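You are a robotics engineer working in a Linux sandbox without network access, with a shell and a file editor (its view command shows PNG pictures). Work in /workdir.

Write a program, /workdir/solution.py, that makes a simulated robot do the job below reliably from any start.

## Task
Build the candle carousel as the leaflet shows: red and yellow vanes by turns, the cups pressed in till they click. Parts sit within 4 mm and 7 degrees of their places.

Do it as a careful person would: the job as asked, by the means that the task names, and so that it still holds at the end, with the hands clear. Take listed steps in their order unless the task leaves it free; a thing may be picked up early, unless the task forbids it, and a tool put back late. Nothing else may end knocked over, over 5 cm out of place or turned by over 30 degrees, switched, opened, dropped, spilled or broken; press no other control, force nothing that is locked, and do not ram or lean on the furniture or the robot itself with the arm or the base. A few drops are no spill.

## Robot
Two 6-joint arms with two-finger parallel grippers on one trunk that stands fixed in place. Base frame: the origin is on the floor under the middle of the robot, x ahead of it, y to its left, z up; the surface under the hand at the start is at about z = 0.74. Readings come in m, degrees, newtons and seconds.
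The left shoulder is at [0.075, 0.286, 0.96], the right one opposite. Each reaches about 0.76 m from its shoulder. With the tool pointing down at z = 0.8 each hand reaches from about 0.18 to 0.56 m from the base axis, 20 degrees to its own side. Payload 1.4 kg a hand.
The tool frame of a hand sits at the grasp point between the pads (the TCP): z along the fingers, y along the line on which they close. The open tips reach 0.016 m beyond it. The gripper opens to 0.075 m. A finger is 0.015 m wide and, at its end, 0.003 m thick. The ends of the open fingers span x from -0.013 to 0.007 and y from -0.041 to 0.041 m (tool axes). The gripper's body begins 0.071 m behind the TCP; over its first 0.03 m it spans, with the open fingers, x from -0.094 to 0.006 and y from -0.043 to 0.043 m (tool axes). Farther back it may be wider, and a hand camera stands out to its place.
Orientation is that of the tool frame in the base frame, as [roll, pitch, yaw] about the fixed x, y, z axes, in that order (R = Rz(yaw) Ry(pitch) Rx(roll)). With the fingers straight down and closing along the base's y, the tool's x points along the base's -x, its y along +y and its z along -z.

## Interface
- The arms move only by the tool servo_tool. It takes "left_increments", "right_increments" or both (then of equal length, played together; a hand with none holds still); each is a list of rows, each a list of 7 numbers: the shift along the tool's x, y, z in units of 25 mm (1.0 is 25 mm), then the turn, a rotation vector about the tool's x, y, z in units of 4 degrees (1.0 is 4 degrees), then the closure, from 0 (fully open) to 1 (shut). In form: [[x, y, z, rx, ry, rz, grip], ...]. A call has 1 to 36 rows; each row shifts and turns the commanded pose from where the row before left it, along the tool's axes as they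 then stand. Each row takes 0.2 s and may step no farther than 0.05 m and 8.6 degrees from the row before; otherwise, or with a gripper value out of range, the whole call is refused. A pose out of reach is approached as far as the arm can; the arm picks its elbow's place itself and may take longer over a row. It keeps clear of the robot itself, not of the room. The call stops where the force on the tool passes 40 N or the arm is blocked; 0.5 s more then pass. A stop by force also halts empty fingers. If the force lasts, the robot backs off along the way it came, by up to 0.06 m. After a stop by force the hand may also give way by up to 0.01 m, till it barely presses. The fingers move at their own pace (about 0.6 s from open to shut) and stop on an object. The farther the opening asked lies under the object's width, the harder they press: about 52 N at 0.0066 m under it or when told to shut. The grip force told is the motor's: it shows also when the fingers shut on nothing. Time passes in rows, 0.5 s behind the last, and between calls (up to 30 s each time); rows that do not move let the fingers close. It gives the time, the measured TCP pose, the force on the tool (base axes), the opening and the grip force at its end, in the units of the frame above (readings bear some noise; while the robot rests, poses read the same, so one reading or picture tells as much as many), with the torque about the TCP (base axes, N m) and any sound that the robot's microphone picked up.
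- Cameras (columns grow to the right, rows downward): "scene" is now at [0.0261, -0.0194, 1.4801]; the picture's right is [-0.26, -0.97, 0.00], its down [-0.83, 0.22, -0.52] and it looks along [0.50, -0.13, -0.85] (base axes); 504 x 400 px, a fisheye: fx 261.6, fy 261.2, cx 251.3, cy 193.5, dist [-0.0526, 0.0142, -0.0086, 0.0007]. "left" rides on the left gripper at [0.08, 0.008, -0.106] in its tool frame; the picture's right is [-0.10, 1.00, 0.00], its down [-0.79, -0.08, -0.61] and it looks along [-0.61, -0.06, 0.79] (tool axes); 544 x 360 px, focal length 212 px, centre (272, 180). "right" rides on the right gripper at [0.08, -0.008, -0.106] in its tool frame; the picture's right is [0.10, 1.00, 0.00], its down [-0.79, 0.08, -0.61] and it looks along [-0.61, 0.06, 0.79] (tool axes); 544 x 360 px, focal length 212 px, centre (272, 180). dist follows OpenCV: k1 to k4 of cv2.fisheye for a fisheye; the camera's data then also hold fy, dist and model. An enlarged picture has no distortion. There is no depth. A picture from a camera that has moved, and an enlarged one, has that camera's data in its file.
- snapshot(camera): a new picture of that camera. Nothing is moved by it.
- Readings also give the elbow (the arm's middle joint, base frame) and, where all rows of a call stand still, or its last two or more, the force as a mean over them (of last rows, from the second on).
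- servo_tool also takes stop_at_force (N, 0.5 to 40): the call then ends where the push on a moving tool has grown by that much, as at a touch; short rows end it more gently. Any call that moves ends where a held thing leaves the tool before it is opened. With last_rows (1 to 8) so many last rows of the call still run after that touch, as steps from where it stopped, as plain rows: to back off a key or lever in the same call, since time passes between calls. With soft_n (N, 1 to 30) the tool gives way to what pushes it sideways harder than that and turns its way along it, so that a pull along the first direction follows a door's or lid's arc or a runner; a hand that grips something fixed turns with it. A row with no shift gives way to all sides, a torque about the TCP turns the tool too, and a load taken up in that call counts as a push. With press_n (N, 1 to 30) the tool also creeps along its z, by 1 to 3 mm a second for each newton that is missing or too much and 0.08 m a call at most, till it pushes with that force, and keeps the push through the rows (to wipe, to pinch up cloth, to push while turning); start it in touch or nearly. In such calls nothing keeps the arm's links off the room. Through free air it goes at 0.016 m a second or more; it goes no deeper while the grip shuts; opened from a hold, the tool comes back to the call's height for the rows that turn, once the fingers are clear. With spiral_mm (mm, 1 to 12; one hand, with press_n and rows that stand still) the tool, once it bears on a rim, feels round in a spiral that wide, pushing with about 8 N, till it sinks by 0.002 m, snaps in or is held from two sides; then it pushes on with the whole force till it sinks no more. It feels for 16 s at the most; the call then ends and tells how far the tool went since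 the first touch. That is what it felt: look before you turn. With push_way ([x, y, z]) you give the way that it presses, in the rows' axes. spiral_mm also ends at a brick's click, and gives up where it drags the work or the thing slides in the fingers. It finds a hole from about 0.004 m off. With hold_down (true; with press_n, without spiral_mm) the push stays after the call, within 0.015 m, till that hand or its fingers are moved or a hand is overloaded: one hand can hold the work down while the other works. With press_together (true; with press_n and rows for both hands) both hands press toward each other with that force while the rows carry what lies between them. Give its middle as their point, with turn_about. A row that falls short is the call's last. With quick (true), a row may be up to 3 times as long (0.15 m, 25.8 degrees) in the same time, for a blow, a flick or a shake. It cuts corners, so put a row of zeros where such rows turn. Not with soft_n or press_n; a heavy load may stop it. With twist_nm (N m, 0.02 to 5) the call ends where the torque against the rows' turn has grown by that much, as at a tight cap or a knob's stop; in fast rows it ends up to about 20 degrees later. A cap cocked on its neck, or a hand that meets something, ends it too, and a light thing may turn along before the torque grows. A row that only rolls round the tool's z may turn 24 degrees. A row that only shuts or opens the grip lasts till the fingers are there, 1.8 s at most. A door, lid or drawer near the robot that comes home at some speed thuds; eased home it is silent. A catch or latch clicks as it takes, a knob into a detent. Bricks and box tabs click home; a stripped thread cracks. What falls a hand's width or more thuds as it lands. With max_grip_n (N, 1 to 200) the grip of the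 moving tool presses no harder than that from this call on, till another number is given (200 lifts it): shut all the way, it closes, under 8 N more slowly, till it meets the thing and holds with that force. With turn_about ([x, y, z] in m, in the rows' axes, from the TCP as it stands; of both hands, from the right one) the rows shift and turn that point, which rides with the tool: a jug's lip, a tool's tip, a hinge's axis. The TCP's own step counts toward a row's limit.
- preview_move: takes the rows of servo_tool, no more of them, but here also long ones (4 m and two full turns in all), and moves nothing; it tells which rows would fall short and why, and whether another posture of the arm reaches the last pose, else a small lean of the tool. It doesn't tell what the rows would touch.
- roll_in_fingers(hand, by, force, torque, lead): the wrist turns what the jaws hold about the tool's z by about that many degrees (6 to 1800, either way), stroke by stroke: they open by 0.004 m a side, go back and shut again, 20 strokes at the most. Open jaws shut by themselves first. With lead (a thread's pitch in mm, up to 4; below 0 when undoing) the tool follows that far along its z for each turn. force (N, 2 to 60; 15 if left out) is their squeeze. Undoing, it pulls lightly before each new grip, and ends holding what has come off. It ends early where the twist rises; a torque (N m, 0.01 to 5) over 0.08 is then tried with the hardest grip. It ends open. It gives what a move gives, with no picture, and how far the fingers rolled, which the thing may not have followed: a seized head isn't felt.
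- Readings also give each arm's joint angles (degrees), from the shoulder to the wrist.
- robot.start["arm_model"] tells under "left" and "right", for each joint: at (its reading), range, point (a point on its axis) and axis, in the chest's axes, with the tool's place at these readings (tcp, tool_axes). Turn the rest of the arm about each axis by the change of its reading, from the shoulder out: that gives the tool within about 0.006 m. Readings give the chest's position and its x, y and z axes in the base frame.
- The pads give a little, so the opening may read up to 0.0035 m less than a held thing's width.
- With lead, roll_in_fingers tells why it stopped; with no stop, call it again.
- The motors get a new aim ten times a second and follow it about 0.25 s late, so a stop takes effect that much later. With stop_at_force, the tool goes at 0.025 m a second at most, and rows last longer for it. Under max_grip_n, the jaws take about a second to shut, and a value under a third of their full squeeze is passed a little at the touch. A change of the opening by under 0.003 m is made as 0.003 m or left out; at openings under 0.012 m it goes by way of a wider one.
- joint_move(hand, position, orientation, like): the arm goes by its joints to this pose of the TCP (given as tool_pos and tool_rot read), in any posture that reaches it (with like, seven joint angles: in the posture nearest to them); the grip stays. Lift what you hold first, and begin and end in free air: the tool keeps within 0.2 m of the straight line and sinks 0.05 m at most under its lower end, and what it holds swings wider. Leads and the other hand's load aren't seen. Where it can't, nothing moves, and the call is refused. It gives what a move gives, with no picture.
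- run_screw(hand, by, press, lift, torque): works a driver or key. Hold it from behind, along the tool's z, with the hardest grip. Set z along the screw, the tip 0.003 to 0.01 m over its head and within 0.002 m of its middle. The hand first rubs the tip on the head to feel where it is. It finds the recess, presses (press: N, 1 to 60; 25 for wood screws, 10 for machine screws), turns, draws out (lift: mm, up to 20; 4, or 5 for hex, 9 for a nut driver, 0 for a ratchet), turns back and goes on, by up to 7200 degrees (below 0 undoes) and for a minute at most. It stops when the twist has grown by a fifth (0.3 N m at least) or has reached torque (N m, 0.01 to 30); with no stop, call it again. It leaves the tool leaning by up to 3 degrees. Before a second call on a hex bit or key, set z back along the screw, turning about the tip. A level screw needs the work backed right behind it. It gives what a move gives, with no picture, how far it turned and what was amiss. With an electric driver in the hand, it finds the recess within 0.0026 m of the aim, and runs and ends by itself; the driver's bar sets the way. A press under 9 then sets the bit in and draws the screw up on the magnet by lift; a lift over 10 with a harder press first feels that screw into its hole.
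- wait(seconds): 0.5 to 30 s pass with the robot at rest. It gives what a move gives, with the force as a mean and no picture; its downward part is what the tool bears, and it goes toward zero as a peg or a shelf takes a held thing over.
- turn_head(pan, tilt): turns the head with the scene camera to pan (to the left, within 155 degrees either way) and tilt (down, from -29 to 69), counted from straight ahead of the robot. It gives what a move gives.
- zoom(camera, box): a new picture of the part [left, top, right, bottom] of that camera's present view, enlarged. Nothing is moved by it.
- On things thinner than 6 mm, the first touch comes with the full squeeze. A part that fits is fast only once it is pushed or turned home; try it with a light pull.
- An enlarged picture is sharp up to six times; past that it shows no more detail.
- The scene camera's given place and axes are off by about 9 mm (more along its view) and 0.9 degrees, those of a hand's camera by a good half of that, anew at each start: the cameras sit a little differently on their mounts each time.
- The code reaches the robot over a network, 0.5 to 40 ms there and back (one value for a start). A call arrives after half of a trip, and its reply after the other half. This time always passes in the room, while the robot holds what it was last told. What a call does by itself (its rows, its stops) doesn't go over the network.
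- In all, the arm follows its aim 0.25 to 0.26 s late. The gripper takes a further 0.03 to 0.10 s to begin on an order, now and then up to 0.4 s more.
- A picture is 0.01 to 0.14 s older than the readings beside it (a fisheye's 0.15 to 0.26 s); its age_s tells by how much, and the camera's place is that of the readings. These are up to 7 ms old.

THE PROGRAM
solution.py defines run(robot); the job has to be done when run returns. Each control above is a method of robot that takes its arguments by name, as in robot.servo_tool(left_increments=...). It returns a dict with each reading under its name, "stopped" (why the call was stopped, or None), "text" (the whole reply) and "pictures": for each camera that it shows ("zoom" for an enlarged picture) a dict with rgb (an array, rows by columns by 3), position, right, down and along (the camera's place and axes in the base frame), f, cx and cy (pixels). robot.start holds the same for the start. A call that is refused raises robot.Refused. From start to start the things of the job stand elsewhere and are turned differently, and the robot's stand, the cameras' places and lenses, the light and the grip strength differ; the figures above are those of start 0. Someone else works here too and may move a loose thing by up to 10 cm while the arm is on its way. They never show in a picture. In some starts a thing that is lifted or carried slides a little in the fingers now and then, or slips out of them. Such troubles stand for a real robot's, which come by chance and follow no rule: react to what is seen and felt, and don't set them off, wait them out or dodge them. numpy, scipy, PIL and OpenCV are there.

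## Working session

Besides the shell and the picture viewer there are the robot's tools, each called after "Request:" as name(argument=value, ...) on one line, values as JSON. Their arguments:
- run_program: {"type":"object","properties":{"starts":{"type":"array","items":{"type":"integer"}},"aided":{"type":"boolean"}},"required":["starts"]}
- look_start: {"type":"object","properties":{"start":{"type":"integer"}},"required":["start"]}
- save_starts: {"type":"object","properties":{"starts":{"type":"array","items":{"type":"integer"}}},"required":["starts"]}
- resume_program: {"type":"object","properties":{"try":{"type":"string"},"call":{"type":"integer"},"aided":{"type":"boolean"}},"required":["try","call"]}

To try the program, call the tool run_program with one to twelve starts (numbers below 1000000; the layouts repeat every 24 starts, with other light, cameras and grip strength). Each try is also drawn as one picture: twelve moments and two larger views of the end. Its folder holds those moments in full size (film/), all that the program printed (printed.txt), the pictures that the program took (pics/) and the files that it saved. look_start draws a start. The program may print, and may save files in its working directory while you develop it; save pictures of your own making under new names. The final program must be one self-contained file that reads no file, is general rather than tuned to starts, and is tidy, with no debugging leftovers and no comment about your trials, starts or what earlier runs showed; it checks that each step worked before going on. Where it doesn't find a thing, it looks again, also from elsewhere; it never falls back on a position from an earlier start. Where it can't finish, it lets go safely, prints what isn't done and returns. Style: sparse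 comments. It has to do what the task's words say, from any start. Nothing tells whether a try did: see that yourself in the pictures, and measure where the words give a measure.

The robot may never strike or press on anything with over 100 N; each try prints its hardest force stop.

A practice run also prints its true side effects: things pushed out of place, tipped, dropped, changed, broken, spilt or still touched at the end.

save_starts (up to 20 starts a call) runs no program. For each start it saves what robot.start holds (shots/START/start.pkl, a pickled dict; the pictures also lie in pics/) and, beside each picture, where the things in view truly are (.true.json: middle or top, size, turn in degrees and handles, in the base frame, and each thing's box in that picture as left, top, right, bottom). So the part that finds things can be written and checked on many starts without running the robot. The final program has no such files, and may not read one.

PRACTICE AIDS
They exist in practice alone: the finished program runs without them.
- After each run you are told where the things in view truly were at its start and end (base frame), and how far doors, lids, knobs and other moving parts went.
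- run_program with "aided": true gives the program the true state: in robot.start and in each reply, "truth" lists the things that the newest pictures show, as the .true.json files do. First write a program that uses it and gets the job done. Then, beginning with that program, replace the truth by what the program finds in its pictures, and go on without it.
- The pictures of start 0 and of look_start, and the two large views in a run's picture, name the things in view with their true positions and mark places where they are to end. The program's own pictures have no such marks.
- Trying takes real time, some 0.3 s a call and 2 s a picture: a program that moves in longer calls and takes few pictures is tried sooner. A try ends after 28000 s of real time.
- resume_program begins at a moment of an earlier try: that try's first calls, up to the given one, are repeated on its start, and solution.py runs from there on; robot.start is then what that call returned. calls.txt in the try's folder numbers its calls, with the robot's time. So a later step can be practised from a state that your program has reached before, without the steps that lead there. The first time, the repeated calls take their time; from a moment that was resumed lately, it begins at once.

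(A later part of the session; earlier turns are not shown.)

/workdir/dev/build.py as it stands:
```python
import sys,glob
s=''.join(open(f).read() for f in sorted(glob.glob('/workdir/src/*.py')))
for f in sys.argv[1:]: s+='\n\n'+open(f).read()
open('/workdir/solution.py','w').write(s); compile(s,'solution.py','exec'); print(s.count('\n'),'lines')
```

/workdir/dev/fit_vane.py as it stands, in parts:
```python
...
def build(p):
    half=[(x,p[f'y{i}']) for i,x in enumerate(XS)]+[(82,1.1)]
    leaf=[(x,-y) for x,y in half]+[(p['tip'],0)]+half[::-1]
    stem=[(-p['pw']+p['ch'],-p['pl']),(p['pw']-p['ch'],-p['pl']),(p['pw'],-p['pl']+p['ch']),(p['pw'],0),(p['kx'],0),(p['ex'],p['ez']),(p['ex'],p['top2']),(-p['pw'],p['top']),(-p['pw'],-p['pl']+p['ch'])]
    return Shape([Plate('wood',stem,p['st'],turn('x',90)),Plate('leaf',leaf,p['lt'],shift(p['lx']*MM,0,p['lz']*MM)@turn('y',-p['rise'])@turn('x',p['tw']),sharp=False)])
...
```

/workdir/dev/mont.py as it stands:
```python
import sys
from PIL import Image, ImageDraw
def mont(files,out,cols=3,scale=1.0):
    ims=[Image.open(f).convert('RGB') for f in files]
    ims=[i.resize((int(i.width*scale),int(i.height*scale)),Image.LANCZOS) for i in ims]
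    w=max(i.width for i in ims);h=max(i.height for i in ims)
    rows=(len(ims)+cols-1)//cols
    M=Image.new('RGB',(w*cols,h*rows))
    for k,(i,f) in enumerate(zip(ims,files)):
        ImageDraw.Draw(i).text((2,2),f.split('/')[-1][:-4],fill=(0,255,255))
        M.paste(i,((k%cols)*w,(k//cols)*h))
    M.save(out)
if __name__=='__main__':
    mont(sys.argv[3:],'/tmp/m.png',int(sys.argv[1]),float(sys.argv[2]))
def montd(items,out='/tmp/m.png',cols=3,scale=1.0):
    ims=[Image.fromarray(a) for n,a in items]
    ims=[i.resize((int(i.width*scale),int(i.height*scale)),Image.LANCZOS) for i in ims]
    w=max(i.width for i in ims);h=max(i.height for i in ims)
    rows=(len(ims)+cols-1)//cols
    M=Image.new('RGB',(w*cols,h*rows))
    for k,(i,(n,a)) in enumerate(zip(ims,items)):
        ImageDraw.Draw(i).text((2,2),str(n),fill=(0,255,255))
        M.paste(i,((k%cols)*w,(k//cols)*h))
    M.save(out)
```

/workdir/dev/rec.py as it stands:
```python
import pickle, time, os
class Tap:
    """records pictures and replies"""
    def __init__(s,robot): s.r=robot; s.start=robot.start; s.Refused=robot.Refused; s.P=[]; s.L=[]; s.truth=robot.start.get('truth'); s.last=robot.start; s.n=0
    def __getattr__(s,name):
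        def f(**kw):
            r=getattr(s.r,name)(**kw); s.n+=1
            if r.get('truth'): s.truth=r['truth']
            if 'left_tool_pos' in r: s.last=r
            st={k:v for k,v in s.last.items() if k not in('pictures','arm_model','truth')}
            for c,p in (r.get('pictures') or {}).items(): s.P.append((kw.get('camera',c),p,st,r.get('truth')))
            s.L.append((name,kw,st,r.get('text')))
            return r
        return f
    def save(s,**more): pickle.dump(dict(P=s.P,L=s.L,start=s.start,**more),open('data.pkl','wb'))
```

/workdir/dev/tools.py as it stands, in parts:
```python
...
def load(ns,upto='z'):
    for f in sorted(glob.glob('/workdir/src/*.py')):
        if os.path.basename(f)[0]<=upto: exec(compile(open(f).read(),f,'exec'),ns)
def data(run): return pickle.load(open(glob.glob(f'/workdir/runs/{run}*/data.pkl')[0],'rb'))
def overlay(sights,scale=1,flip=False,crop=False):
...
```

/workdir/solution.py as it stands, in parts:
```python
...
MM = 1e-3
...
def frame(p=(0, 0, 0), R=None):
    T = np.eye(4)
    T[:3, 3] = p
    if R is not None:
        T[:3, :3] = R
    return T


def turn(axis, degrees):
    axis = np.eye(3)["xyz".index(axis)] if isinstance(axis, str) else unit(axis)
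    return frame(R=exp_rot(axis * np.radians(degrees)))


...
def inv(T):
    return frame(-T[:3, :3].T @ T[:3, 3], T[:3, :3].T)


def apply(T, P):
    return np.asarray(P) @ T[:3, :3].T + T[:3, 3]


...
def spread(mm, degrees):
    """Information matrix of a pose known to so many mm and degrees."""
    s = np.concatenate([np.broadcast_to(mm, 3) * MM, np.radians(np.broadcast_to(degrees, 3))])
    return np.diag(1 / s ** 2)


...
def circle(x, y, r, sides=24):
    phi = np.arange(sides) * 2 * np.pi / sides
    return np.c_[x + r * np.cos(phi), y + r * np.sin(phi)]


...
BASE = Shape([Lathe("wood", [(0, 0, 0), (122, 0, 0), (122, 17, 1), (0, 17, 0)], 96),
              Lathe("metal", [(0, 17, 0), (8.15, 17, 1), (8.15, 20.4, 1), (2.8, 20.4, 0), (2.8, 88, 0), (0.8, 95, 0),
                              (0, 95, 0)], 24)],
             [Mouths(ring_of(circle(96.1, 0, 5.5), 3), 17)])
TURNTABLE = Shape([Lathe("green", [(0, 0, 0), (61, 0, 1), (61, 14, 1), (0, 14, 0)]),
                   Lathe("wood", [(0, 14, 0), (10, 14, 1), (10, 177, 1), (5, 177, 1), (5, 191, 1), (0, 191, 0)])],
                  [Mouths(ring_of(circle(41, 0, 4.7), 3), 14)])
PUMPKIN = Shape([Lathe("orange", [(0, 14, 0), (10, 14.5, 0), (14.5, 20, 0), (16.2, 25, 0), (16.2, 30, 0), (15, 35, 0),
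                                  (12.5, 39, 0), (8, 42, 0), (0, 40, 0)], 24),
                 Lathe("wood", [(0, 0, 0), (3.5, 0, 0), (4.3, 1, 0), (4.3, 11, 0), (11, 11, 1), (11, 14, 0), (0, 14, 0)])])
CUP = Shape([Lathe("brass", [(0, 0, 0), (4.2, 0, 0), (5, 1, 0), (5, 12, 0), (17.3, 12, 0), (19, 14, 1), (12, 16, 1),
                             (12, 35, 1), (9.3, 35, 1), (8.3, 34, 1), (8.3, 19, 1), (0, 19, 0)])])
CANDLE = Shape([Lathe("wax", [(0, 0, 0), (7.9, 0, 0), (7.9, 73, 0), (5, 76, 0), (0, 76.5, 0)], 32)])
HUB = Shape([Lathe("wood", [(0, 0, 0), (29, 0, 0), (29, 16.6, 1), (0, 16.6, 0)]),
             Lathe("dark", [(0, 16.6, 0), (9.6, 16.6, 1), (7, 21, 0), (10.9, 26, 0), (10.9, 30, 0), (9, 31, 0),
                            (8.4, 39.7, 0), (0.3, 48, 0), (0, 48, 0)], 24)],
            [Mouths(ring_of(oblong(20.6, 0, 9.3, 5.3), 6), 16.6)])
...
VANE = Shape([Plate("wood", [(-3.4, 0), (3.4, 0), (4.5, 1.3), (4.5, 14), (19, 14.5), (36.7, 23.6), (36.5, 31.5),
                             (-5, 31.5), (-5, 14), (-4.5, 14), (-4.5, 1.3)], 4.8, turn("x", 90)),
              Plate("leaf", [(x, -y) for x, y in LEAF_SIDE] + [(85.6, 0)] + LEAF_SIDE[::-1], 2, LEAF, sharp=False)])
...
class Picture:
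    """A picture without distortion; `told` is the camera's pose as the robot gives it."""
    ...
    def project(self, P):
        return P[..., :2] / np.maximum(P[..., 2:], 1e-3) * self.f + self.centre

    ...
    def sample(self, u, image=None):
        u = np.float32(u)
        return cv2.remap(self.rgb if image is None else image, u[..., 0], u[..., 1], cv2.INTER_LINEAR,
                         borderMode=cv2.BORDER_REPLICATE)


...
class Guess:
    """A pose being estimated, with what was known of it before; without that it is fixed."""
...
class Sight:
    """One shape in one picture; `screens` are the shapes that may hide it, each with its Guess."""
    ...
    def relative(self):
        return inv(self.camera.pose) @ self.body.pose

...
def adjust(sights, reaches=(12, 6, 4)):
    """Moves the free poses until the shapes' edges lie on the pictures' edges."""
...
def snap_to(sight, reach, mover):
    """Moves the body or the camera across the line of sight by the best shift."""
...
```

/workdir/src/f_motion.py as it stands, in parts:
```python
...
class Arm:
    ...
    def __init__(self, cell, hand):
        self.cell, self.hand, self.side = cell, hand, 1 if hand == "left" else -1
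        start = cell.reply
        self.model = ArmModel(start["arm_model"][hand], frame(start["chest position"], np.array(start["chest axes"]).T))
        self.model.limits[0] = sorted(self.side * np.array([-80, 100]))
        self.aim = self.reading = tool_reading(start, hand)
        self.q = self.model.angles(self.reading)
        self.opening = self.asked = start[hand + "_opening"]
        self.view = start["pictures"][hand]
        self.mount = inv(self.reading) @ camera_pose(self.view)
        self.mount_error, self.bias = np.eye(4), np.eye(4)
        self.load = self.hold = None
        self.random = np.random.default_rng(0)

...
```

Request:
run_program(starts=[2,3,4,5,6,7,8,9,10,11], aided=true)

```text
start 2: the program ran to its end; ended at 8 s after 7 calls; force stops 0; side effects: none; picture: runs/012_start2/film.png
truly, at the start (base frame, m): carousel base middle [0.454, 0.032, 0.789], turned -102.0 degrees; carousel turntable middle [0.303, -0.405, 0.836], turned 156.0 degrees; peg pumpkin middle [0.265, -0.103, 0.765], turned 81.0 degrees; slim candle middle [0.465, 0.422, 0.787], turned -101.0 degrees; peg pumpkin middle [0.428, -0.4, 0.765], turned -65.0 degrees; slim candle middle [0.451, 0.348, 0.787], turned -101.0 degrees; peg pumpkin middle [0.287, -0.172, 0.765], turned 149.0 degrees; slim candle middle [0.437, 0.275, 0.787], turned -101.0 degrees; fan hub middle [0.379, -0.198, 0.764], turned -104.0 degrees; red leaf vane middle [0.553, 0.494, 0.755], turned -113.0 degrees; yellow leaf vane middle [0.541, 0.255, 0.767], turned -10.0 degrees; red leaf vane middle [0.555, 0.328, 0.767], turned -10.0 degrees; yellow leaf vane middle [0.718, -0.095, 0.747], turned 27.0 degrees; red leaf vane middle [0.569, -0.25, 0.766], turned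 0.0 degrees; yellow leaf vane middle [0.724, -0.316, 0.747], turned -48.0 degrees; candle cup middle [0.305, 0.403, 0.757], turned 1.0 degrees
truly, at the end (base frame, m): carousel base middle [0.454, 0.032, 0.789], turned -102.0 degrees; carousel turntable middle [0.303, -0.405, 0.836], turned 156.0 degrees; peg pumpkin middle [0.265, -0.103, 0.765], turned 81.0 degrees; slim candle middle [0.465, 0.422, 0.787], turned -101.0 degrees; peg pumpkin middle [0.428, -0.4, 0.765], turned -65.0 degrees; slim candle middle [0.451, 0.348, 0.787], turned -101.0 degrees; peg pumpkin middle [0.287, -0.172, 0.765], turned 149.0 degrees; slim candle middle [0.437, 0.275, 0.787], turned -101.0 degrees; fan hub middle [0.379, -0.198, 0.764], turned -104.0 degrees; red leaf vane middle [0.553, 0.494, 0.755], turned -113.0 degrees; yellow leaf vane middle [0.541, 0.255, 0.767], turned -10.0 degrees; red leaf vane middle [0.555, 0.328, 0.767], turned -10.0 degrees; yellow leaf vane middle [0.718, -0.095, 0.747], turned 27.0 degrees; red leaf vane middle [0.569, -0.25, 0.766], turned 0.0 degrees; yellow leaf vane middle [0.724, -0.316, 0.747], turned -48.0 degrees; candle cup middle [0.305, 0.403, 0.757], turned 1.0 degrees
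['src', 'NOTES.md', 'shots', 'solution.py', 'dev', 'pics', 'start0', 'runs']

start 3: the program ran to its end; ended at 6 s after 7 calls; force stops 0; side effects: none; picture: runs/012_start3/film.png
truly, at the start (base frame, m): carousel base middle [0.482, 0.086, 0.789], turned -59.0 degrees; carousel turntable middle [0.374, -0.323, 0.836], turned 85.0 degrees; peg pumpkin middle [0.718, -0.291, 0.765], turned 107.0 degrees; slim candle middle [0.452, 0.455, 0.787], turned -90.0 degrees; peg pumpkin middle [0.506, -0.361, 0.765], turned 105.0 degrees; slim candle middle [0.452, 0.38, 0.787], turned -90.0 degrees; peg pumpkin middle [0.397, -0.183, 0.765], turned -175.0 degrees; slim candle middle [0.452, 0.305, 0.787], turned -90.0 degrees; fan hub middle [0.319, -0.137, 0.764], turned 47.0 degrees; red leaf vane middle [0.505, 0.574, 0.747], turned 161.0 degrees; yellow leaf vane middle [0.558, 0.305, 0.767], turned 0.0 degrees; red leaf vane middle [0.558, 0.38, 0.767], turned 0.0 degrees; yellow leaf vane middle [0.619, -0.125, 0.766], turned 0.0 degrees; red leaf vane middle [0.619, -0.2, 0.766], turned 0.0 degrees; yellow leaf vane middle [0.638, -0.381, 0.747], turned 12.0 degrees; candle cup middle [0.328, 0.498, 0.757], turned -178.0 degrees
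truly, at the end (base frame, m): carousel base middle [0.482, 0.086, 0.789], turned -59.0 degrees; carousel turntable middle [0.374, -0.323, 0.836], turned 85.0 degrees; peg pumpkin middle [0.718, -0.291, 0.765], turned 107.0 degrees; slim candle middle [0.452, 0.455, 0.787], turned -90.0 degrees; peg pumpkin middle [0.506, -0.361, 0.765], turned 105.0 degrees; slim candle middle [0.452, 0.38, 0.787], turned -90.0 degrees; peg pumpkin middle [0.397, -0.183, 0.765], turned -175.0 degrees; slim candle middle [0.452, 0.305, 0.787], turned -90.0 degrees; fan hub middle [0.319, -0.137, 0.764], turned 47.0 degrees; red leaf vane middle [0.505, 0.574, 0.747], turned 161.0 degrees; yellow leaf vane middle [0.558, 0.305, 0.767], turned 0.0 degrees; red leaf vane middle [0.558, 0.38, 0.767], turned 0.0 degrees; yellow leaf vane middle [0.619, -0.125, 0.766], turned 0.0 degrees; red leaf vane middle [0.619, -0.2, 0.766], turned 0.0 degrees; yellow leaf vane middle [0.638, -0.381, 0.747], turned 12.0 degrees; candle cup middle [0.328, 0.498, 0.757], turned -178.0 degrees
['src', 'NOTES.md', 'shots', 'solution.py', 'dev', 'pics', 'start0', 'runs']

start 4: the program ran to its end; ended at 7 s after 7 calls; force stops 0; side effects: none; picture: runs/012_start4/film.png
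truly, at the start (base frame, m): carousel base middle [0.464, 0.084, 0.789], turned -84.0 degrees; carousel turntable middle [0.375, -0.392, 0.836], turned -102.0 degrees; peg pumpkin middle [0.29, -0.199, 0.765], turned 138.0 degrees; slim candle middle [0.438, 0.442, 0.787], turned -88.0 degrees; peg pumpkin middle [0.679, -0.341, 0.765], turned 66.0 degrees; slim candle middle [0.44, 0.367, 0.787], turned -88.0 degrees; peg pumpkin middle [0.469, -0.259, 0.775], turned -97.0 degrees; slim candle middle [0.443, 0.292, 0.787], turned -88.0 degrees; fan hub middle [0.362, -0.124, 0.764], turned -160.0 degrees; red leaf vane middle [0.497, 0.545, 0.747], turned 24.0 degrees; yellow leaf vane middle [0.549, 0.295, 0.767], turned 2.0 degrees; red leaf vane middle [0.546, 0.37, 0.767], turned 2.0 degrees; yellow leaf vane middle [0.599, -0.123, 0.766], turned -7.0 degrees; red leaf vane middle [0.59, -0.198, 0.766], turned -7.0 degrees; yellow leaf vane middle [0.49, -0.432, 0.747], turned -64.0 degrees; candle cup middle [0.288, 0.564, 0.757], turned 83.0 degrees
truly, at the end (base frame, m): carousel base middle [0.464, 0.084, 0.789], turned -84.0 degrees; carousel turntable middle [0.375, -0.392, 0.836], turned -102.0 degrees; peg pumpkin middle [0.29, -0.199, 0.765], turned 138.0 degrees; slim candle middle [0.438, 0.442, 0.787], turned -88.0 degrees; peg pumpkin middle [0.679, -0.341, 0.765], turned 66.0 degrees; slim candle middle [0.44, 0.367, 0.787], turned -88.0 degrees; peg pumpkin middle [0.469, -0.259, 0.775], turned -97.0 degrees; slim candle middle [0.443, 0.292, 0.787], turned -88.0 degrees; fan hub middle [0.362, -0.124, 0.764], turned -160.0 degrees; red leaf vane middle [0.497, 0.545, 0.747], turned 24.0 degrees; yellow leaf vane middle [0.549, 0.295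, 0.767], turned 2.0 degrees; red leaf vane middle [0.546, 0.37, 0.767], turned 2.0 degrees; yellow leaf vane middle [0.599, -0.123, 0.766], turned -7.0 degrees; red leaf vane middle [0.59, -0.198, 0.766], turned -7.0 degrees; yellow leaf vane middle [0.49, -0.432, 0.747], turned -64.0 degrees; candle cup middle [0.288, 0.564, 0.757], turned 83.0 degrees
['src', 'NOTES.md', 'shots', 'solution.py', 'dev', 'pics', 'start0', 'runs']

start 5: the program crashed; ended at 0 s after 1 calls; force stops 0; side effects: none; picture: runs/012_start5/film.png
truly, at the start (base frame, m): carousel base middle [0.476, 0.101, 0.789], turned -100.0 degrees; carousel turntable middle [0.373, -0.263, 0.836], turned 179.0 degrees; peg pumpkin middle [0.43, -0.123, 0.765], turned -108.0 degrees; slim candle middle [0.504, 0.469, 0.787], turned -104.0 degrees; peg pumpkin middle [0.766, -0.205, 0.765], turned 143.0 degrees; slim candle middle [0.486, 0.396, 0.787], turned -104.0 degrees; peg pumpkin middle [0.466, -0.364, 0.765], turned 92.0 degrees; slim candle middle [0.468, 0.323, 0.787], turned -104.0 degrees; fan hub middle [0.352, -0.397, 0.764], turned 42.0 degrees; red leaf vane middle [0.624, 0.471, 0.757], turned -56.0 degrees; yellow leaf vane middle [0.572, 0.298, 0.767], turned -13.0 degrees; red leaf vane middle [0.59, 0.371, 0.767], turned -13.0 degrees; yellow leaf vane middle [0.697, 0.005, 0.748], turned 47.0 degrees; red leaf vane middle [0.619, -0.2, 0.766], turned 0.0 degrees; yellow leaf vane middle [0.681, -0.319, 0.747], turned 24.0 degrees; candle cup middle [0.4, 0.582, 0.757], turned 120.0 degrees
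truly, at the end (base frame, m): carousel base middle [0.476, 0.101, 0.789], turned -100.0 degrees; carousel turntable middle [0.373, -0.263, 0.836], turned 179.0 degrees; peg pumpkin middle [0.43, -0.123, 0.765], turned -108.0 degrees; slim candle middle [0.504, 0.469, 0.787], turned -104.0 degrees; peg pumpkin middle [0.766, -0.205, 0.765], turned 143.0 degrees; slim candle middle [0.486, 0.396, 0.787], turned -104.0 degrees; peg pumpkin middle [0.466, -0.364, 0.765], turned 92.0 degrees; slim candle middle [0.468, 0.323, 0.787], turned -104.0 degrees; fan hub middle [0.352, -0.397, 0.764], turned 42.0 degrees; red leaf vane middle [0.624, 0.471, 0.757], turned -56.0 degrees; yellow leaf vane middle [0.572, 0.298, 0.767], turned -13.0 degrees; red leaf vane middle [0.59, 0.371, 0.767], turned -13.0 degrees; yellow leaf vane middle [0.697, 0.005, 0.748], turned 47.0 degrees; red leaf vane middle [0.619, -0.2, 0.766], turned 0.0 degrees; yellow leaf vane middle [0.681, -0.319, 0.747], turned 24.0 degrees; candle cup middle [0.4, 0.582, 0.757], turned 120.0 degrees
['src', 'NOTES.md', 'shots', 'solution.py', 'dev', 'pics', 'start0', 'runs']
Traceback (most recent call last):
  File "solution.py", line 1024, in run
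    for a in c.arms: c.park(a)
                     ~~~~~~^^^
  File "solution.py", line 965, in park
    arm.travel(np.array([62.0 * arm.side, -12, 0, -20, 0, 0]))
    ~~~~~~~~~~^^^^^^^^^^^^^^^^^^^^^^^^^^^^^^^^^^^^^^^^^^^^^^^^
  File "solution.py", line 910, in travel
    stopped = self.play(poses[:-1])
  File "solution.py", line 857, in play
    reply = self.cell.call("servo_tool", **{self.hand + "_increments": self.rows(poses[i:i + 36])}, **options)
  File "solution.py", line 953, in call
    self.reply = getattr(self.robot, control)(**arguments)
                 ~~~~~~~~~~~~~~~~~~~~~~~~~~~~^^^^^^^^^^^^^
  File "solution.py", line 1009, in f
    r=getattr(s.r,name)(**kw); s.n+=1
Refused: -0.0013333333333334085 is not a number from 0 to 1

start 6: the program ran to its end; ended at 6 s after 7 calls; force stops 0; side effects: none; picture: runs/012_start6/film.png
truly, at the start (base frame, m): carousel base middle [0.494, -0.006, 0.789], turned -77.0 degrees; carousel turntable middle [0.406, -0.489, 0.836], turned -69.0 degrees; peg pumpkin middle [0.339, -0.309, 0.765], turned 18.0 degrees; slim candle middle [0.467, 0.344, 0.787], turned -87.0 degrees; peg pumpkin middle [0.403, -0.366, 0.765], turned 145.0 degrees; slim candle middle [0.47, 0.269, 0.787], turned -87.0 degrees; peg pumpkin middle [0.429, -0.245, 0.754], turned -108.0 degrees; slim candle middle [0.473, 0.194, 0.787], turned -87.0 degrees; fan hub middle [0.365, -0.21, 0.764], turned -83.0 degrees; red leaf vane middle [0.545, 0.464, 0.747], turned -11.0 degrees; yellow leaf vane middle [0.579, 0.198, 0.767], turned 3.0 degrees; red leaf vane middle [0.576, 0.273, 0.767], turned 3.0 degrees; yellow leaf vane middle [0.772, -0.174, 0.747], turned 26.0 degrees; red leaf vane middle [0.607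, -0.296, 0.766], turned -6.0 degrees; yellow leaf vane middle [0.713, -0.336, 0.747], turned -64.0 degrees; candle cup middle [0.354, 0.432, 0.757], turned 133.0 degrees
truly, at the end (base frame, m): carousel base middle [0.494, -0.006, 0.789], turned -77.0 degrees; carousel turntable middle [0.406, -0.489, 0.836], turned -69.0 degrees; peg pumpkin middle [0.339, -0.309, 0.765], turned 18.0 degrees; slim candle middle [0.467, 0.344, 0.787], turned -87.0 degrees; peg pumpkin middle [0.403, -0.366, 0.765], turned 145.0 degrees; slim candle middle [0.47, 0.269, 0.787], turned -87.0 degrees; peg pumpkin middle [0.429, -0.245, 0.754], turned -108.0 degrees; slim candle middle [0.473, 0.194, 0.787], turned -87.0 degrees; fan hub middle [0.365, -0.21, 0.764], turned -83.0 degrees; red leaf vane middle [0.545, 0.464, 0.747], turned -11.0 degrees; yellow leaf vane middle [0.579, 0.198, 0.767], turned 3.0 degrees; red leaf vane middle [0.576, 0.273, 0.767], turned 3.0 degrees; yellow leaf vane middle [0.772, -0.174, 0.747], turned 26.0 degrees; red leaf vane middle [0.607, -0.296, 0.766], turned -6.0 degrees; yellow leaf vane middle [0.713, -0.336, 0.747], turned -64.0 degrees; candle cup middle [0.354, 0.432, 0.757], turned 133.0 degrees
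['src', 'NOTES.md', 'shots', 'solution.py', 'dev', 'pics', 'start0', 'runs']

start 7: the program ran to its end; ended at 6 s after 7 calls; force stops 0; side effects: none; picture: runs/012_start7/film.png
truly, at the start (base frame, m): carousel base middle [0.514, 0.033, 0.789], turned -88.0 degrees; carousel turntable middle [0.388, -0.433, 0.836], turned 157.0 degrees; peg pumpkin middle [0.548, -0.431, 0.765], turned -2.0 degrees; slim candle middle [0.526, 0.403, 0.787], turned -116.0 degrees; peg pumpkin middle [0.687, -0.141, 0.765], turned 109.0 degrees; slim candle middle [0.494, 0.335, 0.787], turned -116.0 degrees; peg pumpkin middle [0.366, -0.246, 0.755], turned 176.0 degrees; slim candle middle [0.461, 0.268, 0.787], turned -116.0 degrees; fan hub middle [0.297, -0.195, 0.764], turned -149.0 degrees; red leaf vane middle [0.622, 0.356, 0.767], turned -26.0 degrees; yellow leaf vane middle [0.556, 0.221, 0.767], turned -26.0 degrees; red leaf vane middle [0.589, 0.288, 0.767], turned -26.0 degrees; yellow leaf vane middle [0.558, -0.136, 0.766], turned 1.0 degrees; red leaf vane middle [0.559, -0.211, 0.766], turned 1.0 degrees; yellow leaf vane middle [0.711, -0.259, 0.747], turned 69.0 degrees; candle cup middle [0.363, 0.521, 0.757], turned -174.0 degrees
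truly, at the end (base frame, m): carousel base middle [0.514, 0.033, 0.789], turned -88.0 degrees; carousel turntable middle [0.388, -0.433, 0.836], turned 157.0 degrees; peg pumpkin middle [0.548, -0.431, 0.765], turned -2.0 degrees; slim candle middle [0.526, 0.403, 0.787], turned -116.0 degrees; peg pumpkin middle [0.687, -0.141, 0.765], turned 109.0 degrees; slim candle middle [0.494, 0.335, 0.787], turned -116.0 degrees; peg pumpkin middle [0.366, -0.246, 0.755], turned 176.0 degrees; slim candle middle [0.461, 0.268, 0.787], turned -116.0 degrees; fan hub middle [0.297, -0.195, 0.764], turned -149.0 degrees; red leaf vane middle [0.622, 0.356, 0.767], turned -26.0 degrees; yellow leaf vane middle [0.556, 0.221, 0.767], turned -26.0 degrees; red leaf vane middle [0.589, 0.288, 0.767], turned -26.0 degrees; yellow leaf vane middle [0.558, -0.136, 0.766], turned 1.0 degrees; red leaf vane middle [0.559, -0.211, 0.766], turned 1.0 degrees; yellow leaf vane middle [0.711, -0.259, 0.747], turned 69.0 degrees; candle cup middle [0.363, 0.521, 0.757], turned -174.0 degrees
['src', 'NOTES.md', 'shots', 'solution.py', 'dev', 'pics', 'start0', 'runs']

start 8: the program ran to its end; ended at 6 s after 7 calls; force stops 0; side effects: none; picture: runs/012_start8/film.png
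truly, at the start (base frame, m): carousel base middle [0.487, -0.004, 0.789], turned -88.0 degrees; carousel turntable middle [0.38, -0.453, 0.836], turned -12.0 degrees; peg pumpkin middle [0.505, -0.225, 0.775], turned -90.0 degrees; slim candle middle [0.514, 0.337, 0.787], turned -84.0 degrees; peg pumpkin middle [0.404, -0.2, 0.765], turned -163.0 degrees; slim candle middle [0.522, 0.263, 0.787], turned -84.0 degrees; peg pumpkin middle [0.539, -0.452, 0.765], turned 108.0 degrees; slim candle middle [0.529, 0.188, 0.787], turned -84.0 degrees; fan hub middle [0.308, -0.237, 0.764], turned -118.0 degrees; red leaf vane middle [0.529, 0.479, 0.747], turned 27.0 degrees; yellow leaf vane middle [0.635, 0.199, 0.767], turned 6.0 degrees; red leaf vane middle [0.627, 0.274, 0.767], turned 6.0 degrees; yellow leaf vane middle [0.701, -0.135, 0.747], turned 104.0 degrees; red leaf vane middle [0.724, -0.247, 0.747], turned 33.0 degrees; yellow leaf vane middle [0.756, -0.388, 0.748], turned -137.0 degrees; candle cup middle [0.471, 0.383, 0.756], turned 62.0 degrees
truly, at the end (base frame, m): carousel base middle [0.487, -0.004, 0.789], turned -88.0 degrees; carousel turntable middle [0.38, -0.453, 0.836], turned -12.0 degrees; peg pumpkin middle [0.505, -0.225, 0.775], turned -90.0 degrees; slim candle middle [0.514, 0.337, 0.787], turned -84.0 degrees; peg pumpkin middle [0.404, -0.2, 0.765], turned -163.0 degrees; slim candle middle [0.522, 0.263, 0.787], turned -84.0 degrees; peg pumpkin middle [0.539, -0.452, 0.765], turned 108.0 degrees; slim candle middle [0.529, 0.188, 0.787], turned -84.0 degrees; fan hub middle [0.308, -0.237, 0.764], turned -118.0 degrees; red leaf vane middle [0.529, 0.479, 0.747], turned 27.0 degrees; yellow leaf vane middle [0.635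, 0.199, 0.767], turned 6.0 degrees; red leaf vane middle [0.627, 0.274, 0.767], turned 6.0 degrees; yellow leaf vane middle [0.701, -0.135, 0.747], turned 104.0 degrees; red leaf vane middle [0.724, -0.247, 0.747], turned 33.0 degrees; yellow leaf vane middle [0.756, -0.388, 0.748], turned -137.0 degrees; candle cup middle [0.471, 0.383, 0.756], turned 62.0 degrees
['src', 'NOTES.md', 'shots', 'solution.py', 'dev', 'pics', 'start0', 'runs']

start 9: the program ran to its end; ended at 7 s after 7 calls; force stops 0; side effects: none; picture: runs/012_start9/film.png
truly, at the start (base frame, m): carousel base middle [0.51, -0.006, 0.789], turned -79.0 degrees; carousel turntable middle [0.385, -0.405, 0.836], turned -90.0 degrees; peg pumpkin middle [0.321, -0.104, 0.765], turned -60.0 degrees; slim candle middle [0.511, 0.34, 0.787], turned -87.0 degrees; peg pumpkin middle [0.517, -0.547, 0.765], turned 174.0 degrees; slim candle middle [0.514, 0.265, 0.787], turned -87.0 degrees; peg pumpkin middle [0.383, -0.514, 0.765], turned -100.0 degrees; slim candle middle [0.518, 0.19, 0.787], turned -87.0 degrees; fan hub middle [0.349, -0.249, 0.764], turned 47.0 degrees; red leaf vane middle [0.55, 0.473, 0.748], turned 65.0 degrees; yellow leaf vane middle [0.625, 0.195, 0.767], turned 3.0 degrees; red leaf vane middle [0.621, 0.27, 0.767], turned 3.0 degrees; yellow leaf vane middle [0.66, -0.234, 0.766], turned 5.0 degrees; red leaf vane middle [0.666, -0.309, 0.766], turned 5.0 degrees; yellow leaf vane middle [0.678, -0.39, 0.758], turned -167.0 degrees; candle cup middle [0.381, 0.321, 0.757], turned 29.0 degrees
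truly, at the end (base frame, m): carousel base middle [0.51, -0.006, 0.789], turned -79.0 degrees; carousel turntable middle [0.385, -0.405, 0.836], turned -90.0 degrees; peg pumpkin middle [0.321, -0.104, 0.765], turned -60.0 degrees; slim candle middle [0.511, 0.34, 0.787], turned -87.0 degrees; peg pumpkin middle [0.517, -0.547, 0.765], turned 174.0 degrees; slim candle middle [0.514, 0.265, 0.787], turned -87.0 degrees; peg pumpkin middle [0.383, -0.514, 0.765], turned -100.0 degrees; slim candle middle [0.518, 0.19, 0.787], turned -87.0 degrees; fan hub middle [0.349, -0.249, 0.764], turned 47.0 degrees; red leaf vane middle [0.55, 0.473, 0.748], turned 65.0 degrees; yellow leaf vane middle [0.625, 0.195, 0.767], turned 3.0 degrees; red leaf vane middle [0.621, 0.27, 0.767], turned 3.0 degrees; yellow leaf vane middle [0.66, -0.234, 0.766], turned 5.0 degrees; red leaf vane middle [0.666, -0.309, 0.766], turned 5.0 degrees; yellow leaf vane middle [0.678, -0.39, 0.758], turned -167.0 degrees; candle cup middle [0.381, 0.321, 0.757], turned 29.0 degrees
['src', 'NOTES.md', 'shots', 'solution.py', 'dev', 'pics', 'start0', 'runs']

start 10: the program ran to its end; ended at 6 s after 7 calls; force stops 0; side effects: none; picture: runs/012_start10/film.png
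truly, at the start (base frame, m): carousel base middle [0.523, -0.007, 0.789], turned -71.0 degrees; carousel turntable middle [0.36, -0.475, 0.836], turned 83.0 degrees; peg pumpkin middle [0.366, -0.214, 0.765], turned -17.0 degrees; slim candle middle [0.469, 0.358, 0.787], turned -90.0 degrees; peg pumpkin middle [0.461, -0.21, 0.765], turned 54.0 degrees; slim candle middle [0.468, 0.283, 0.787], turned -90.0 degrees; peg pumpkin middle [0.322, -0.134, 0.765], turned -89.0 degrees; slim candle middle [0.468, 0.208, 0.787], turned -90.0 degrees; fan hub middle [0.351, -0.302, 0.764], turned -103.0 degrees; red leaf vane middle [0.555, 0.408, 0.751], turned 1.0 degrees; yellow leaf vane middle [0.575, 0.208, 0.767], turned 0.0 degrees; red leaf vane middle [0.575, 0.283, 0.767], turned 0.0 degrees; yellow leaf vane middle [0.696, -0.226, 0.748], turned 25.0 degrees; red leaf vane middle [0.619, -0.3, 0.766], turned 0.0 degrees; yellow leaf vane middle [0.631, -0.472, 0.748], turned -170.0 degrees; candle cup middle [0.471, 0.504, 0.757], turned 144.0 degrees
truly, at the end (base frame, m): carousel base middle [0.523, -0.007, 0.789], turned -71.0 degrees; carousel turntable middle [0.36, -0.475, 0.836], turned 83.0 degrees; peg pumpkin middle [0.366, -0.214, 0.765], turned -17.0 degrees; slim candle middle [0.469, 0.358, 0.787], turned -90.0 degrees; peg pumpkin middle [0.461, -0.21, 0.765], turned 54.0 degrees; slim candle middle [0.468, 0.283, 0.787], turned -90.0 degrees; peg pumpkin middle [0.322, -0.134, 0.765], turned -89.0 degrees; slim candle middle [0.468, 0.208, 0.787], turned -90.0 degrees; fan hub middle [0.351, -0.302, 0.764], turned -103.0 degrees; red leaf vane middle [0.555, 0.408, 0.751], turned 1.0 degrees; yellow leaf vane middle [0.575, 0.208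, 0.767], turned 0.0 degrees; red leaf vane middle [0.575, 0.283, 0.767], turned 0.0 degrees; yellow leaf vane middle [0.696, -0.226, 0.748], turned 25.0 degrees; red leaf vane middle [0.619, -0.3, 0.766], turned 0.0 degrees; yellow leaf vane middle [0.631, -0.472, 0.748], turned -170.0 degrees; candle cup middle [0.471, 0.504, 0.757], turned 144.0 degrees
['src', 'NOTES.md', 'shots', 'solution.py', 'dev', 'pics', 'start0', 'runs']

start 11: the program ran to its end; ended at 6 s after 7 calls; force stops 0; side effects: none; picture: runs/012_start11/film.png
truly, at the start (base frame, m): carousel base middle [0.514, 0.038, 0.789], turned -64.0 degrees; carousel turntable middle [0.353, -0.458, 0.836], turned 83.0 degrees; peg pumpkin middle [0.311, -0.256, 0.765], turned -135.0 degrees; slim candle middle [0.421, 0.417, 0.787], turned -88.0 degrees; peg pumpkin middle [0.496, -0.413, 0.765], turned 177.0 degrees; slim candle middle [0.424, 0.342, 0.787], turned -88.0 degrees; peg pumpkin middle [0.376, -0.271, 0.765], turned 46.0 degrees; slim candle middle [0.426, 0.267, 0.787], turned -88.0 degrees; fan hub middle [0.377, -0.18, 0.764], turned -67.0 degrees; red leaf vane middle [0.528, 0.42, 0.767], turned 2.0 degrees; yellow leaf vane middle [0.532, 0.27, 0.767], turned 2.0 degrees; red leaf vane middle [0.53, 0.345, 0.767], turned 2.0 degrees; yellow leaf vane middle [0.569, -0.175, 0.766], turned 0.0 degrees; red leaf vane middle [0.569, -0.25, 0.766], turned 0.0 degrees; yellow leaf vane middle [0.69, -0.34, 0.747], turned 121.0 degrees; candle cup middle [0.324, 0.446, 0.756], turned -128.0 degrees
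truly, at the end (base frame, m): carousel base middle [0.514, 0.038, 0.789], turned -64.0 degrees; carousel turntable middle [0.353, -0.458, 0.836], turned 83.0 degrees; peg pumpkin middle [0.311, -0.256, 0.765], turned -135.0 degrees; slim candle middle [0.421, 0.417, 0.787], turned -88.0 degrees; peg pumpkin middle [0.496, -0.413, 0.765], turned 177.0 degrees; slim candle middle [0.424, 0.342, 0.787], turned -88.0 degrees; peg pumpkin middle [0.376, -0.271, 0.765], turned 46.0 degrees; slim candle middle [0.426, 0.267, 0.787], turned -88.0 degrees; fan hub middle [0.377, -0.18, 0.764], turned -67.0 degrees; red leaf vane middle [0.528, 0.42, 0.767], turned 2.0 degrees; yellow leaf vane middle [0.532, 0.27, 0.767], turned 2.0 degrees; red leaf vane middle [0.53, 0.345, 0.767], turned 2.0 degrees; yellow leaf vane middle [0.569, -0.175, 0.766], turned 0.0 degrees; red leaf vane middle [0.569, -0.25, 0.766], turned 0.0 degrees; yellow leaf vane middle [0.69, -0.34, 0.747], turned 121.0 degrees; candle cup middle [0.324, 0.446, 0.756], turned -128.0 degrees
['src', 'NOTES.md', 'shots', 'solution.py', 'dev', 'pics', 'start0', 'runs']
```

```bash
cd /workdir/dev; sed -i 's/self.opening = self.asked = start\[hand + "_opening"\]/self.opening = self.asked = FULL_OPENING/' ../src/f_motion.py; python3 -c "
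from tools import *
ims=[]
for st in (7,8,10,11):
    d=data(f'012_start{st}')
    ims+=[(st,p[1]['rgb']) for p in d['P'][1:]]
    print([round(p[1]['f']) for p in d['P']])
montd(ims,cols=3,scale=.9)
"
```

```text
[262, 657, 736, 657]
[262, 658, 736, 657]
[262, 658, 737, 657]
[262, 657, 736, 657]
```

View /tmp/m.png

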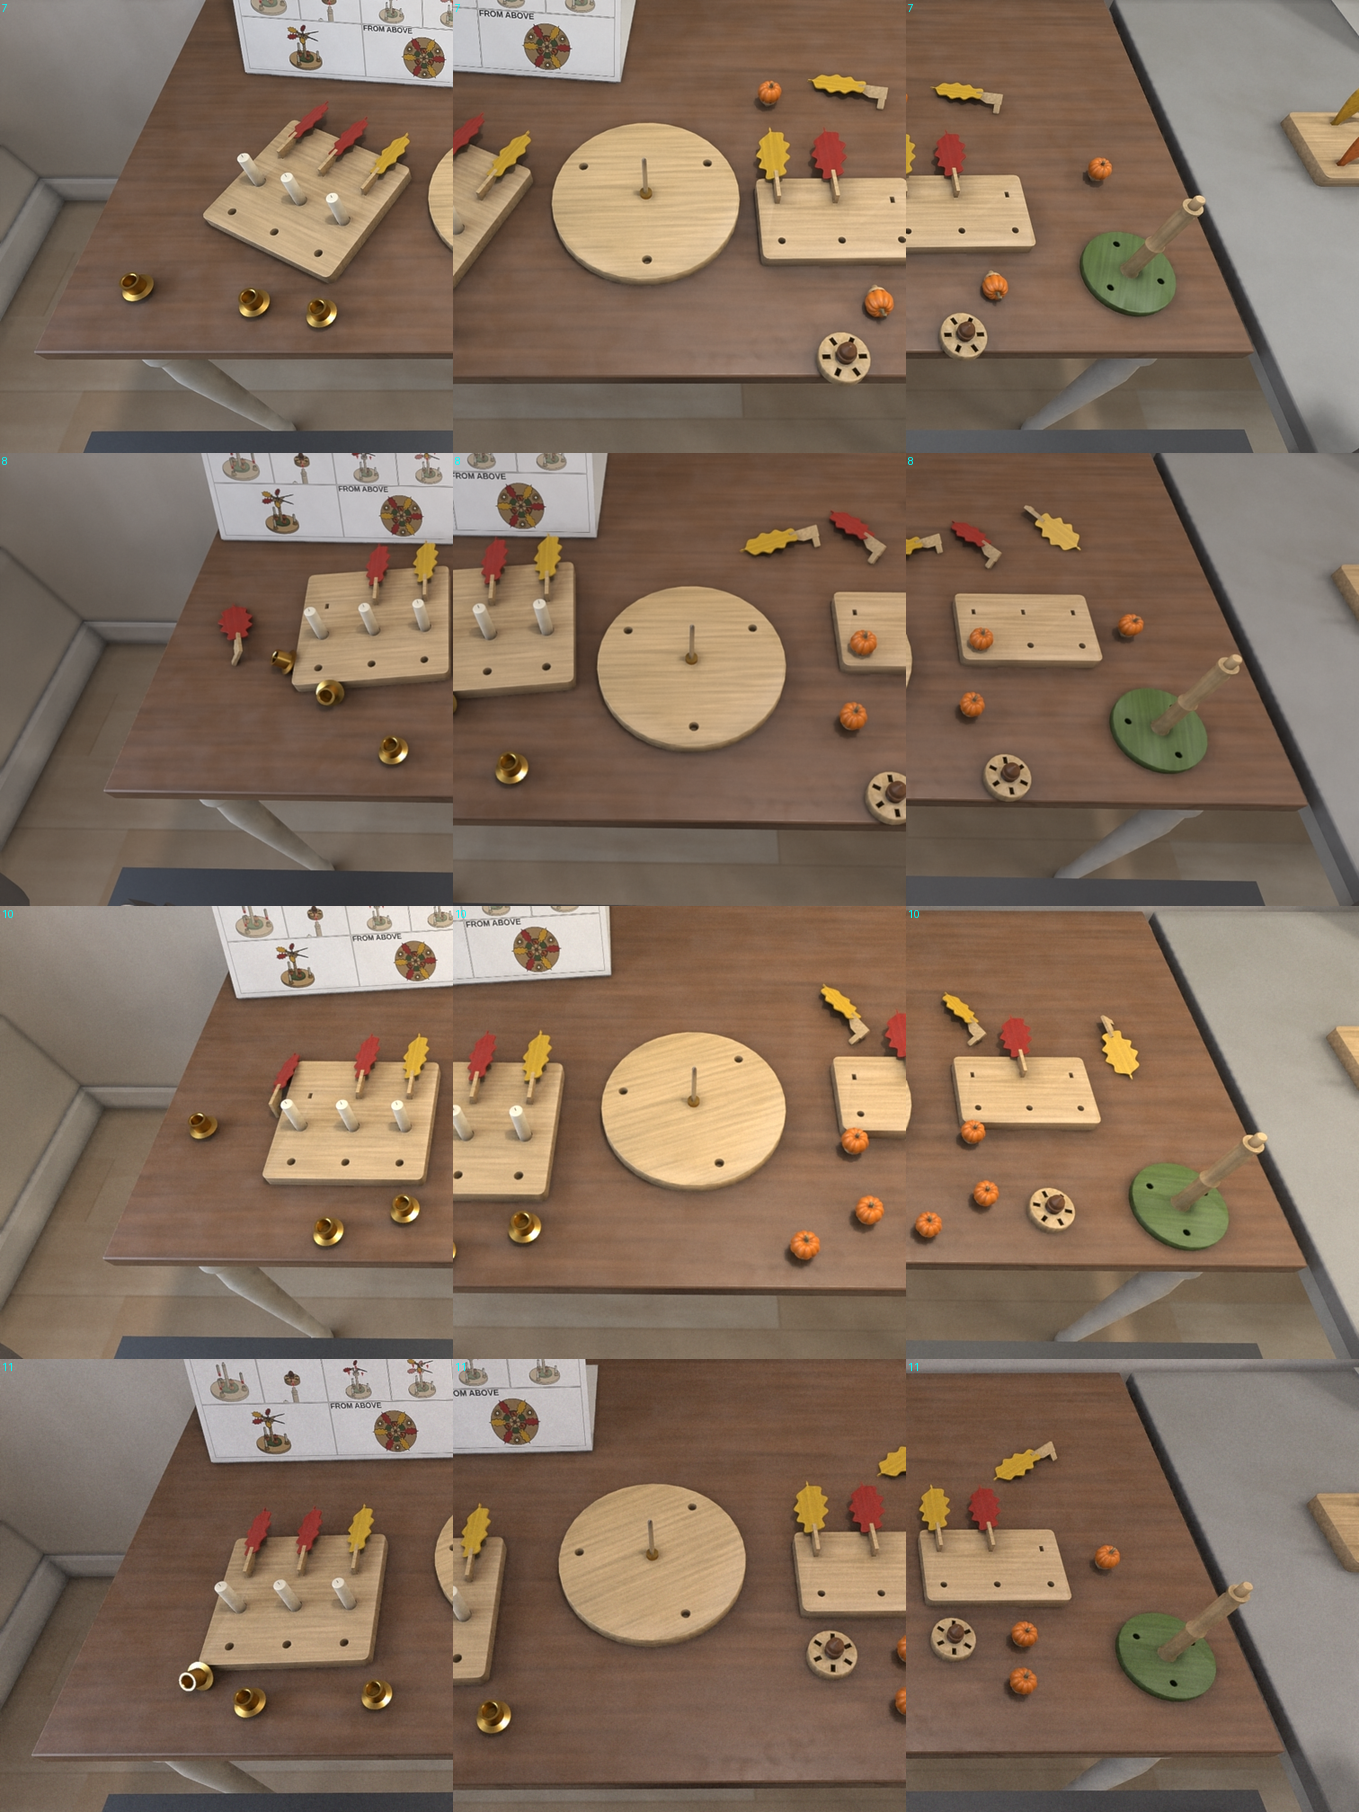

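```bash
cd /workdir/dev
cat > stats.py <<'E'
from tools import *
load(globals(),'g')
SH={'base':BASE,'turntable':TURNTABLE,'pumpkin':PUMPKIN,'candle':CANDLE,'cup':CUP,'hub':HUB,'vane':VANE}
C={}; ims=[]; KEEP=[]
for st in (2,3,4,6,7,8,9,10,11):
    d=data(f'012_start{st}'); T={}
    for p in d['P']:
        for t in p[3] or []: T[(t['name'],tuple(t['centre']))]=t
    T=list(T.values()); P=[Picture(p[1]) for p in d['P'][1:]]
    def pose(t):
        sh=SH[t['name'].split()[-1]]; return frame(t['centre'])@turn('z',t['yaw']+(30 if sh is BASE else 0))@frame(-sh.centre)
    b=[t for t in T if 'base' in t['name']][0]; cam=Guess(P[1].told,spread(8,.8)); s=Sight(P[1],cam,BASE,Guess(pose(b))); snap_to(s,30,cam); adjust([s]); E=cam.pose@inv(P[1].told)
    wood=np.median(P[1].sample(P[1].project(apply(s.relative(),np.c_[circle(0,0,60),np.full(24,17)]*MM))[None]),axis=1)[0]
    print(st,len(T),'%.2f'%s.score,wood,np.log(wood[:2]/wood[1:]))
    gains=np.array([200,168,124])/wood; SS=[]
    for t in T:
        if t['tilt']>4: continue
        k=0 if t['centre'][1]>.2 else 2 if t['centre'][1]<-.2 else 1; pic=P[k]; sh=SH[t['name'].split()[-1]]
        g=Guess(pose(t),spread([5,5,1],[1,1,20])); s=Sight(pic,Guess(E@pic.told),sh,g); snap_to(s,8,g); adjust([s],(6,4)); SS.append((k,s))
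        KEEP.append((st,t,s,E))
        if s.score<.5: continue
        col=pic.sample((s.pixels-2.5*s.normal)[None])[0]*gains; out=pic.sample((s.pixels+7*s.normal)[None])[0]*gains
        for i in np.unique(s.solid):
            pa=sh.drawn[i].paint; pa=t['name'].split()[0] if pa=='leaf' else pa
            C.setdefault(pa,[]).append(col[(s.solid==i)&s.rim&(s.support>.4)])
        if sh in(BASE,PUMPKIN): C.setdefault('table',[]).append(out[s.rim&(s.solid==0)])
    if st in(7,): ims+=[(st,overlay([s for kk,s in SS if kk==k])) for k in range(3)]
im=np.zeros((504,504,3),np.uint8)+255
for k,v in C.items():
    v=np.vstack(v)+4; f=np.c_[np.log(v[:,:2]/v[:,1:]),np.log(v.mean(1))]; print(k,len(v),np.median(f,0),np.percentile(f,5,0),np.percentile(f,95,0))
    for x,c in zip(f[::max(1,len(f)//400)],v[::max(1,len(f)//400)]): cv2.circle(im,(int(150+x[0]*250),int(450-x[1]*230)),2,[int(y) for y in c*.9],-1)
montd(ims+[('uv',im)],cols=4,scale=.85)
E
python3 stats.py
```

```text
2 16 0.85 [224.35 185.32 136.79] [0.19 0.3 ]
3 16 0.83 [192.5  163.31 118.44] [0.16 0.32]
4 16 0.82 [194.71 171.07 129.07] [0.13 0.28]
6 16 0.84 [197.08 160.51 114.17] [0.21 0.34]
7 16 0.83 [211.64 181.98 138.02] [0.15 0.28]
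8 16 0.83 [192.38 162.28 122.91] [0.17 0.28]
9 16 0.85 [194.91 180.01 138.58] [0.08 0.26]
10 16 0.83 [234.49 195.09 141.32] [0.18 0.32]
11 16 0.87 [192.4  160.64 119.96] [0.18 0.29]
wood 2786 [0.18 0.31 4.97] [0.15 0.25 4.24] [0.55 0.74 5.16]
metal 170 [0.2  0.33 4.6 ] [0.18 0.24 4.33] [0.38 0.89 4.8 ]
hole 1307 [0.28 0.48 3.87] [0.2  0.31 3.16] [0.44 0.81 4.51]
table 2082 [0.27 0.23 4.52] [0.2  0.17 3.99] [0.3  0.29 4.74]
green 565 [-0.09  0.49  4.5 ] [-0.12  0.37  3.71] [-0.03  0.57  4.68]
orange 1114 [0.58 0.83 4.67] [0.47 0.57 4.24] [0.66 1.08 4.89]
wax 1121 [0.07 0.12 5.1 ] [0.03 0.06 4.54] [0.18 0.28 5.39]
dark 218 [0.33 0.33 4.27] [0.26 0.16 3.86] [0.39 0.43 4.44]
yellow 1078 [0.24 0.98 4.9 ] [0.22 0.6  4.72] [0.26 1.06 4.95]
red 1387 [0.92 0.16 4.47] [0.49 0.11 4.4 ] [1.   0.25 4.54]
brass 534 [0.3  0.73 4.41] [0.09 0.39 3.92] [0.48 1.14 5.26]
```

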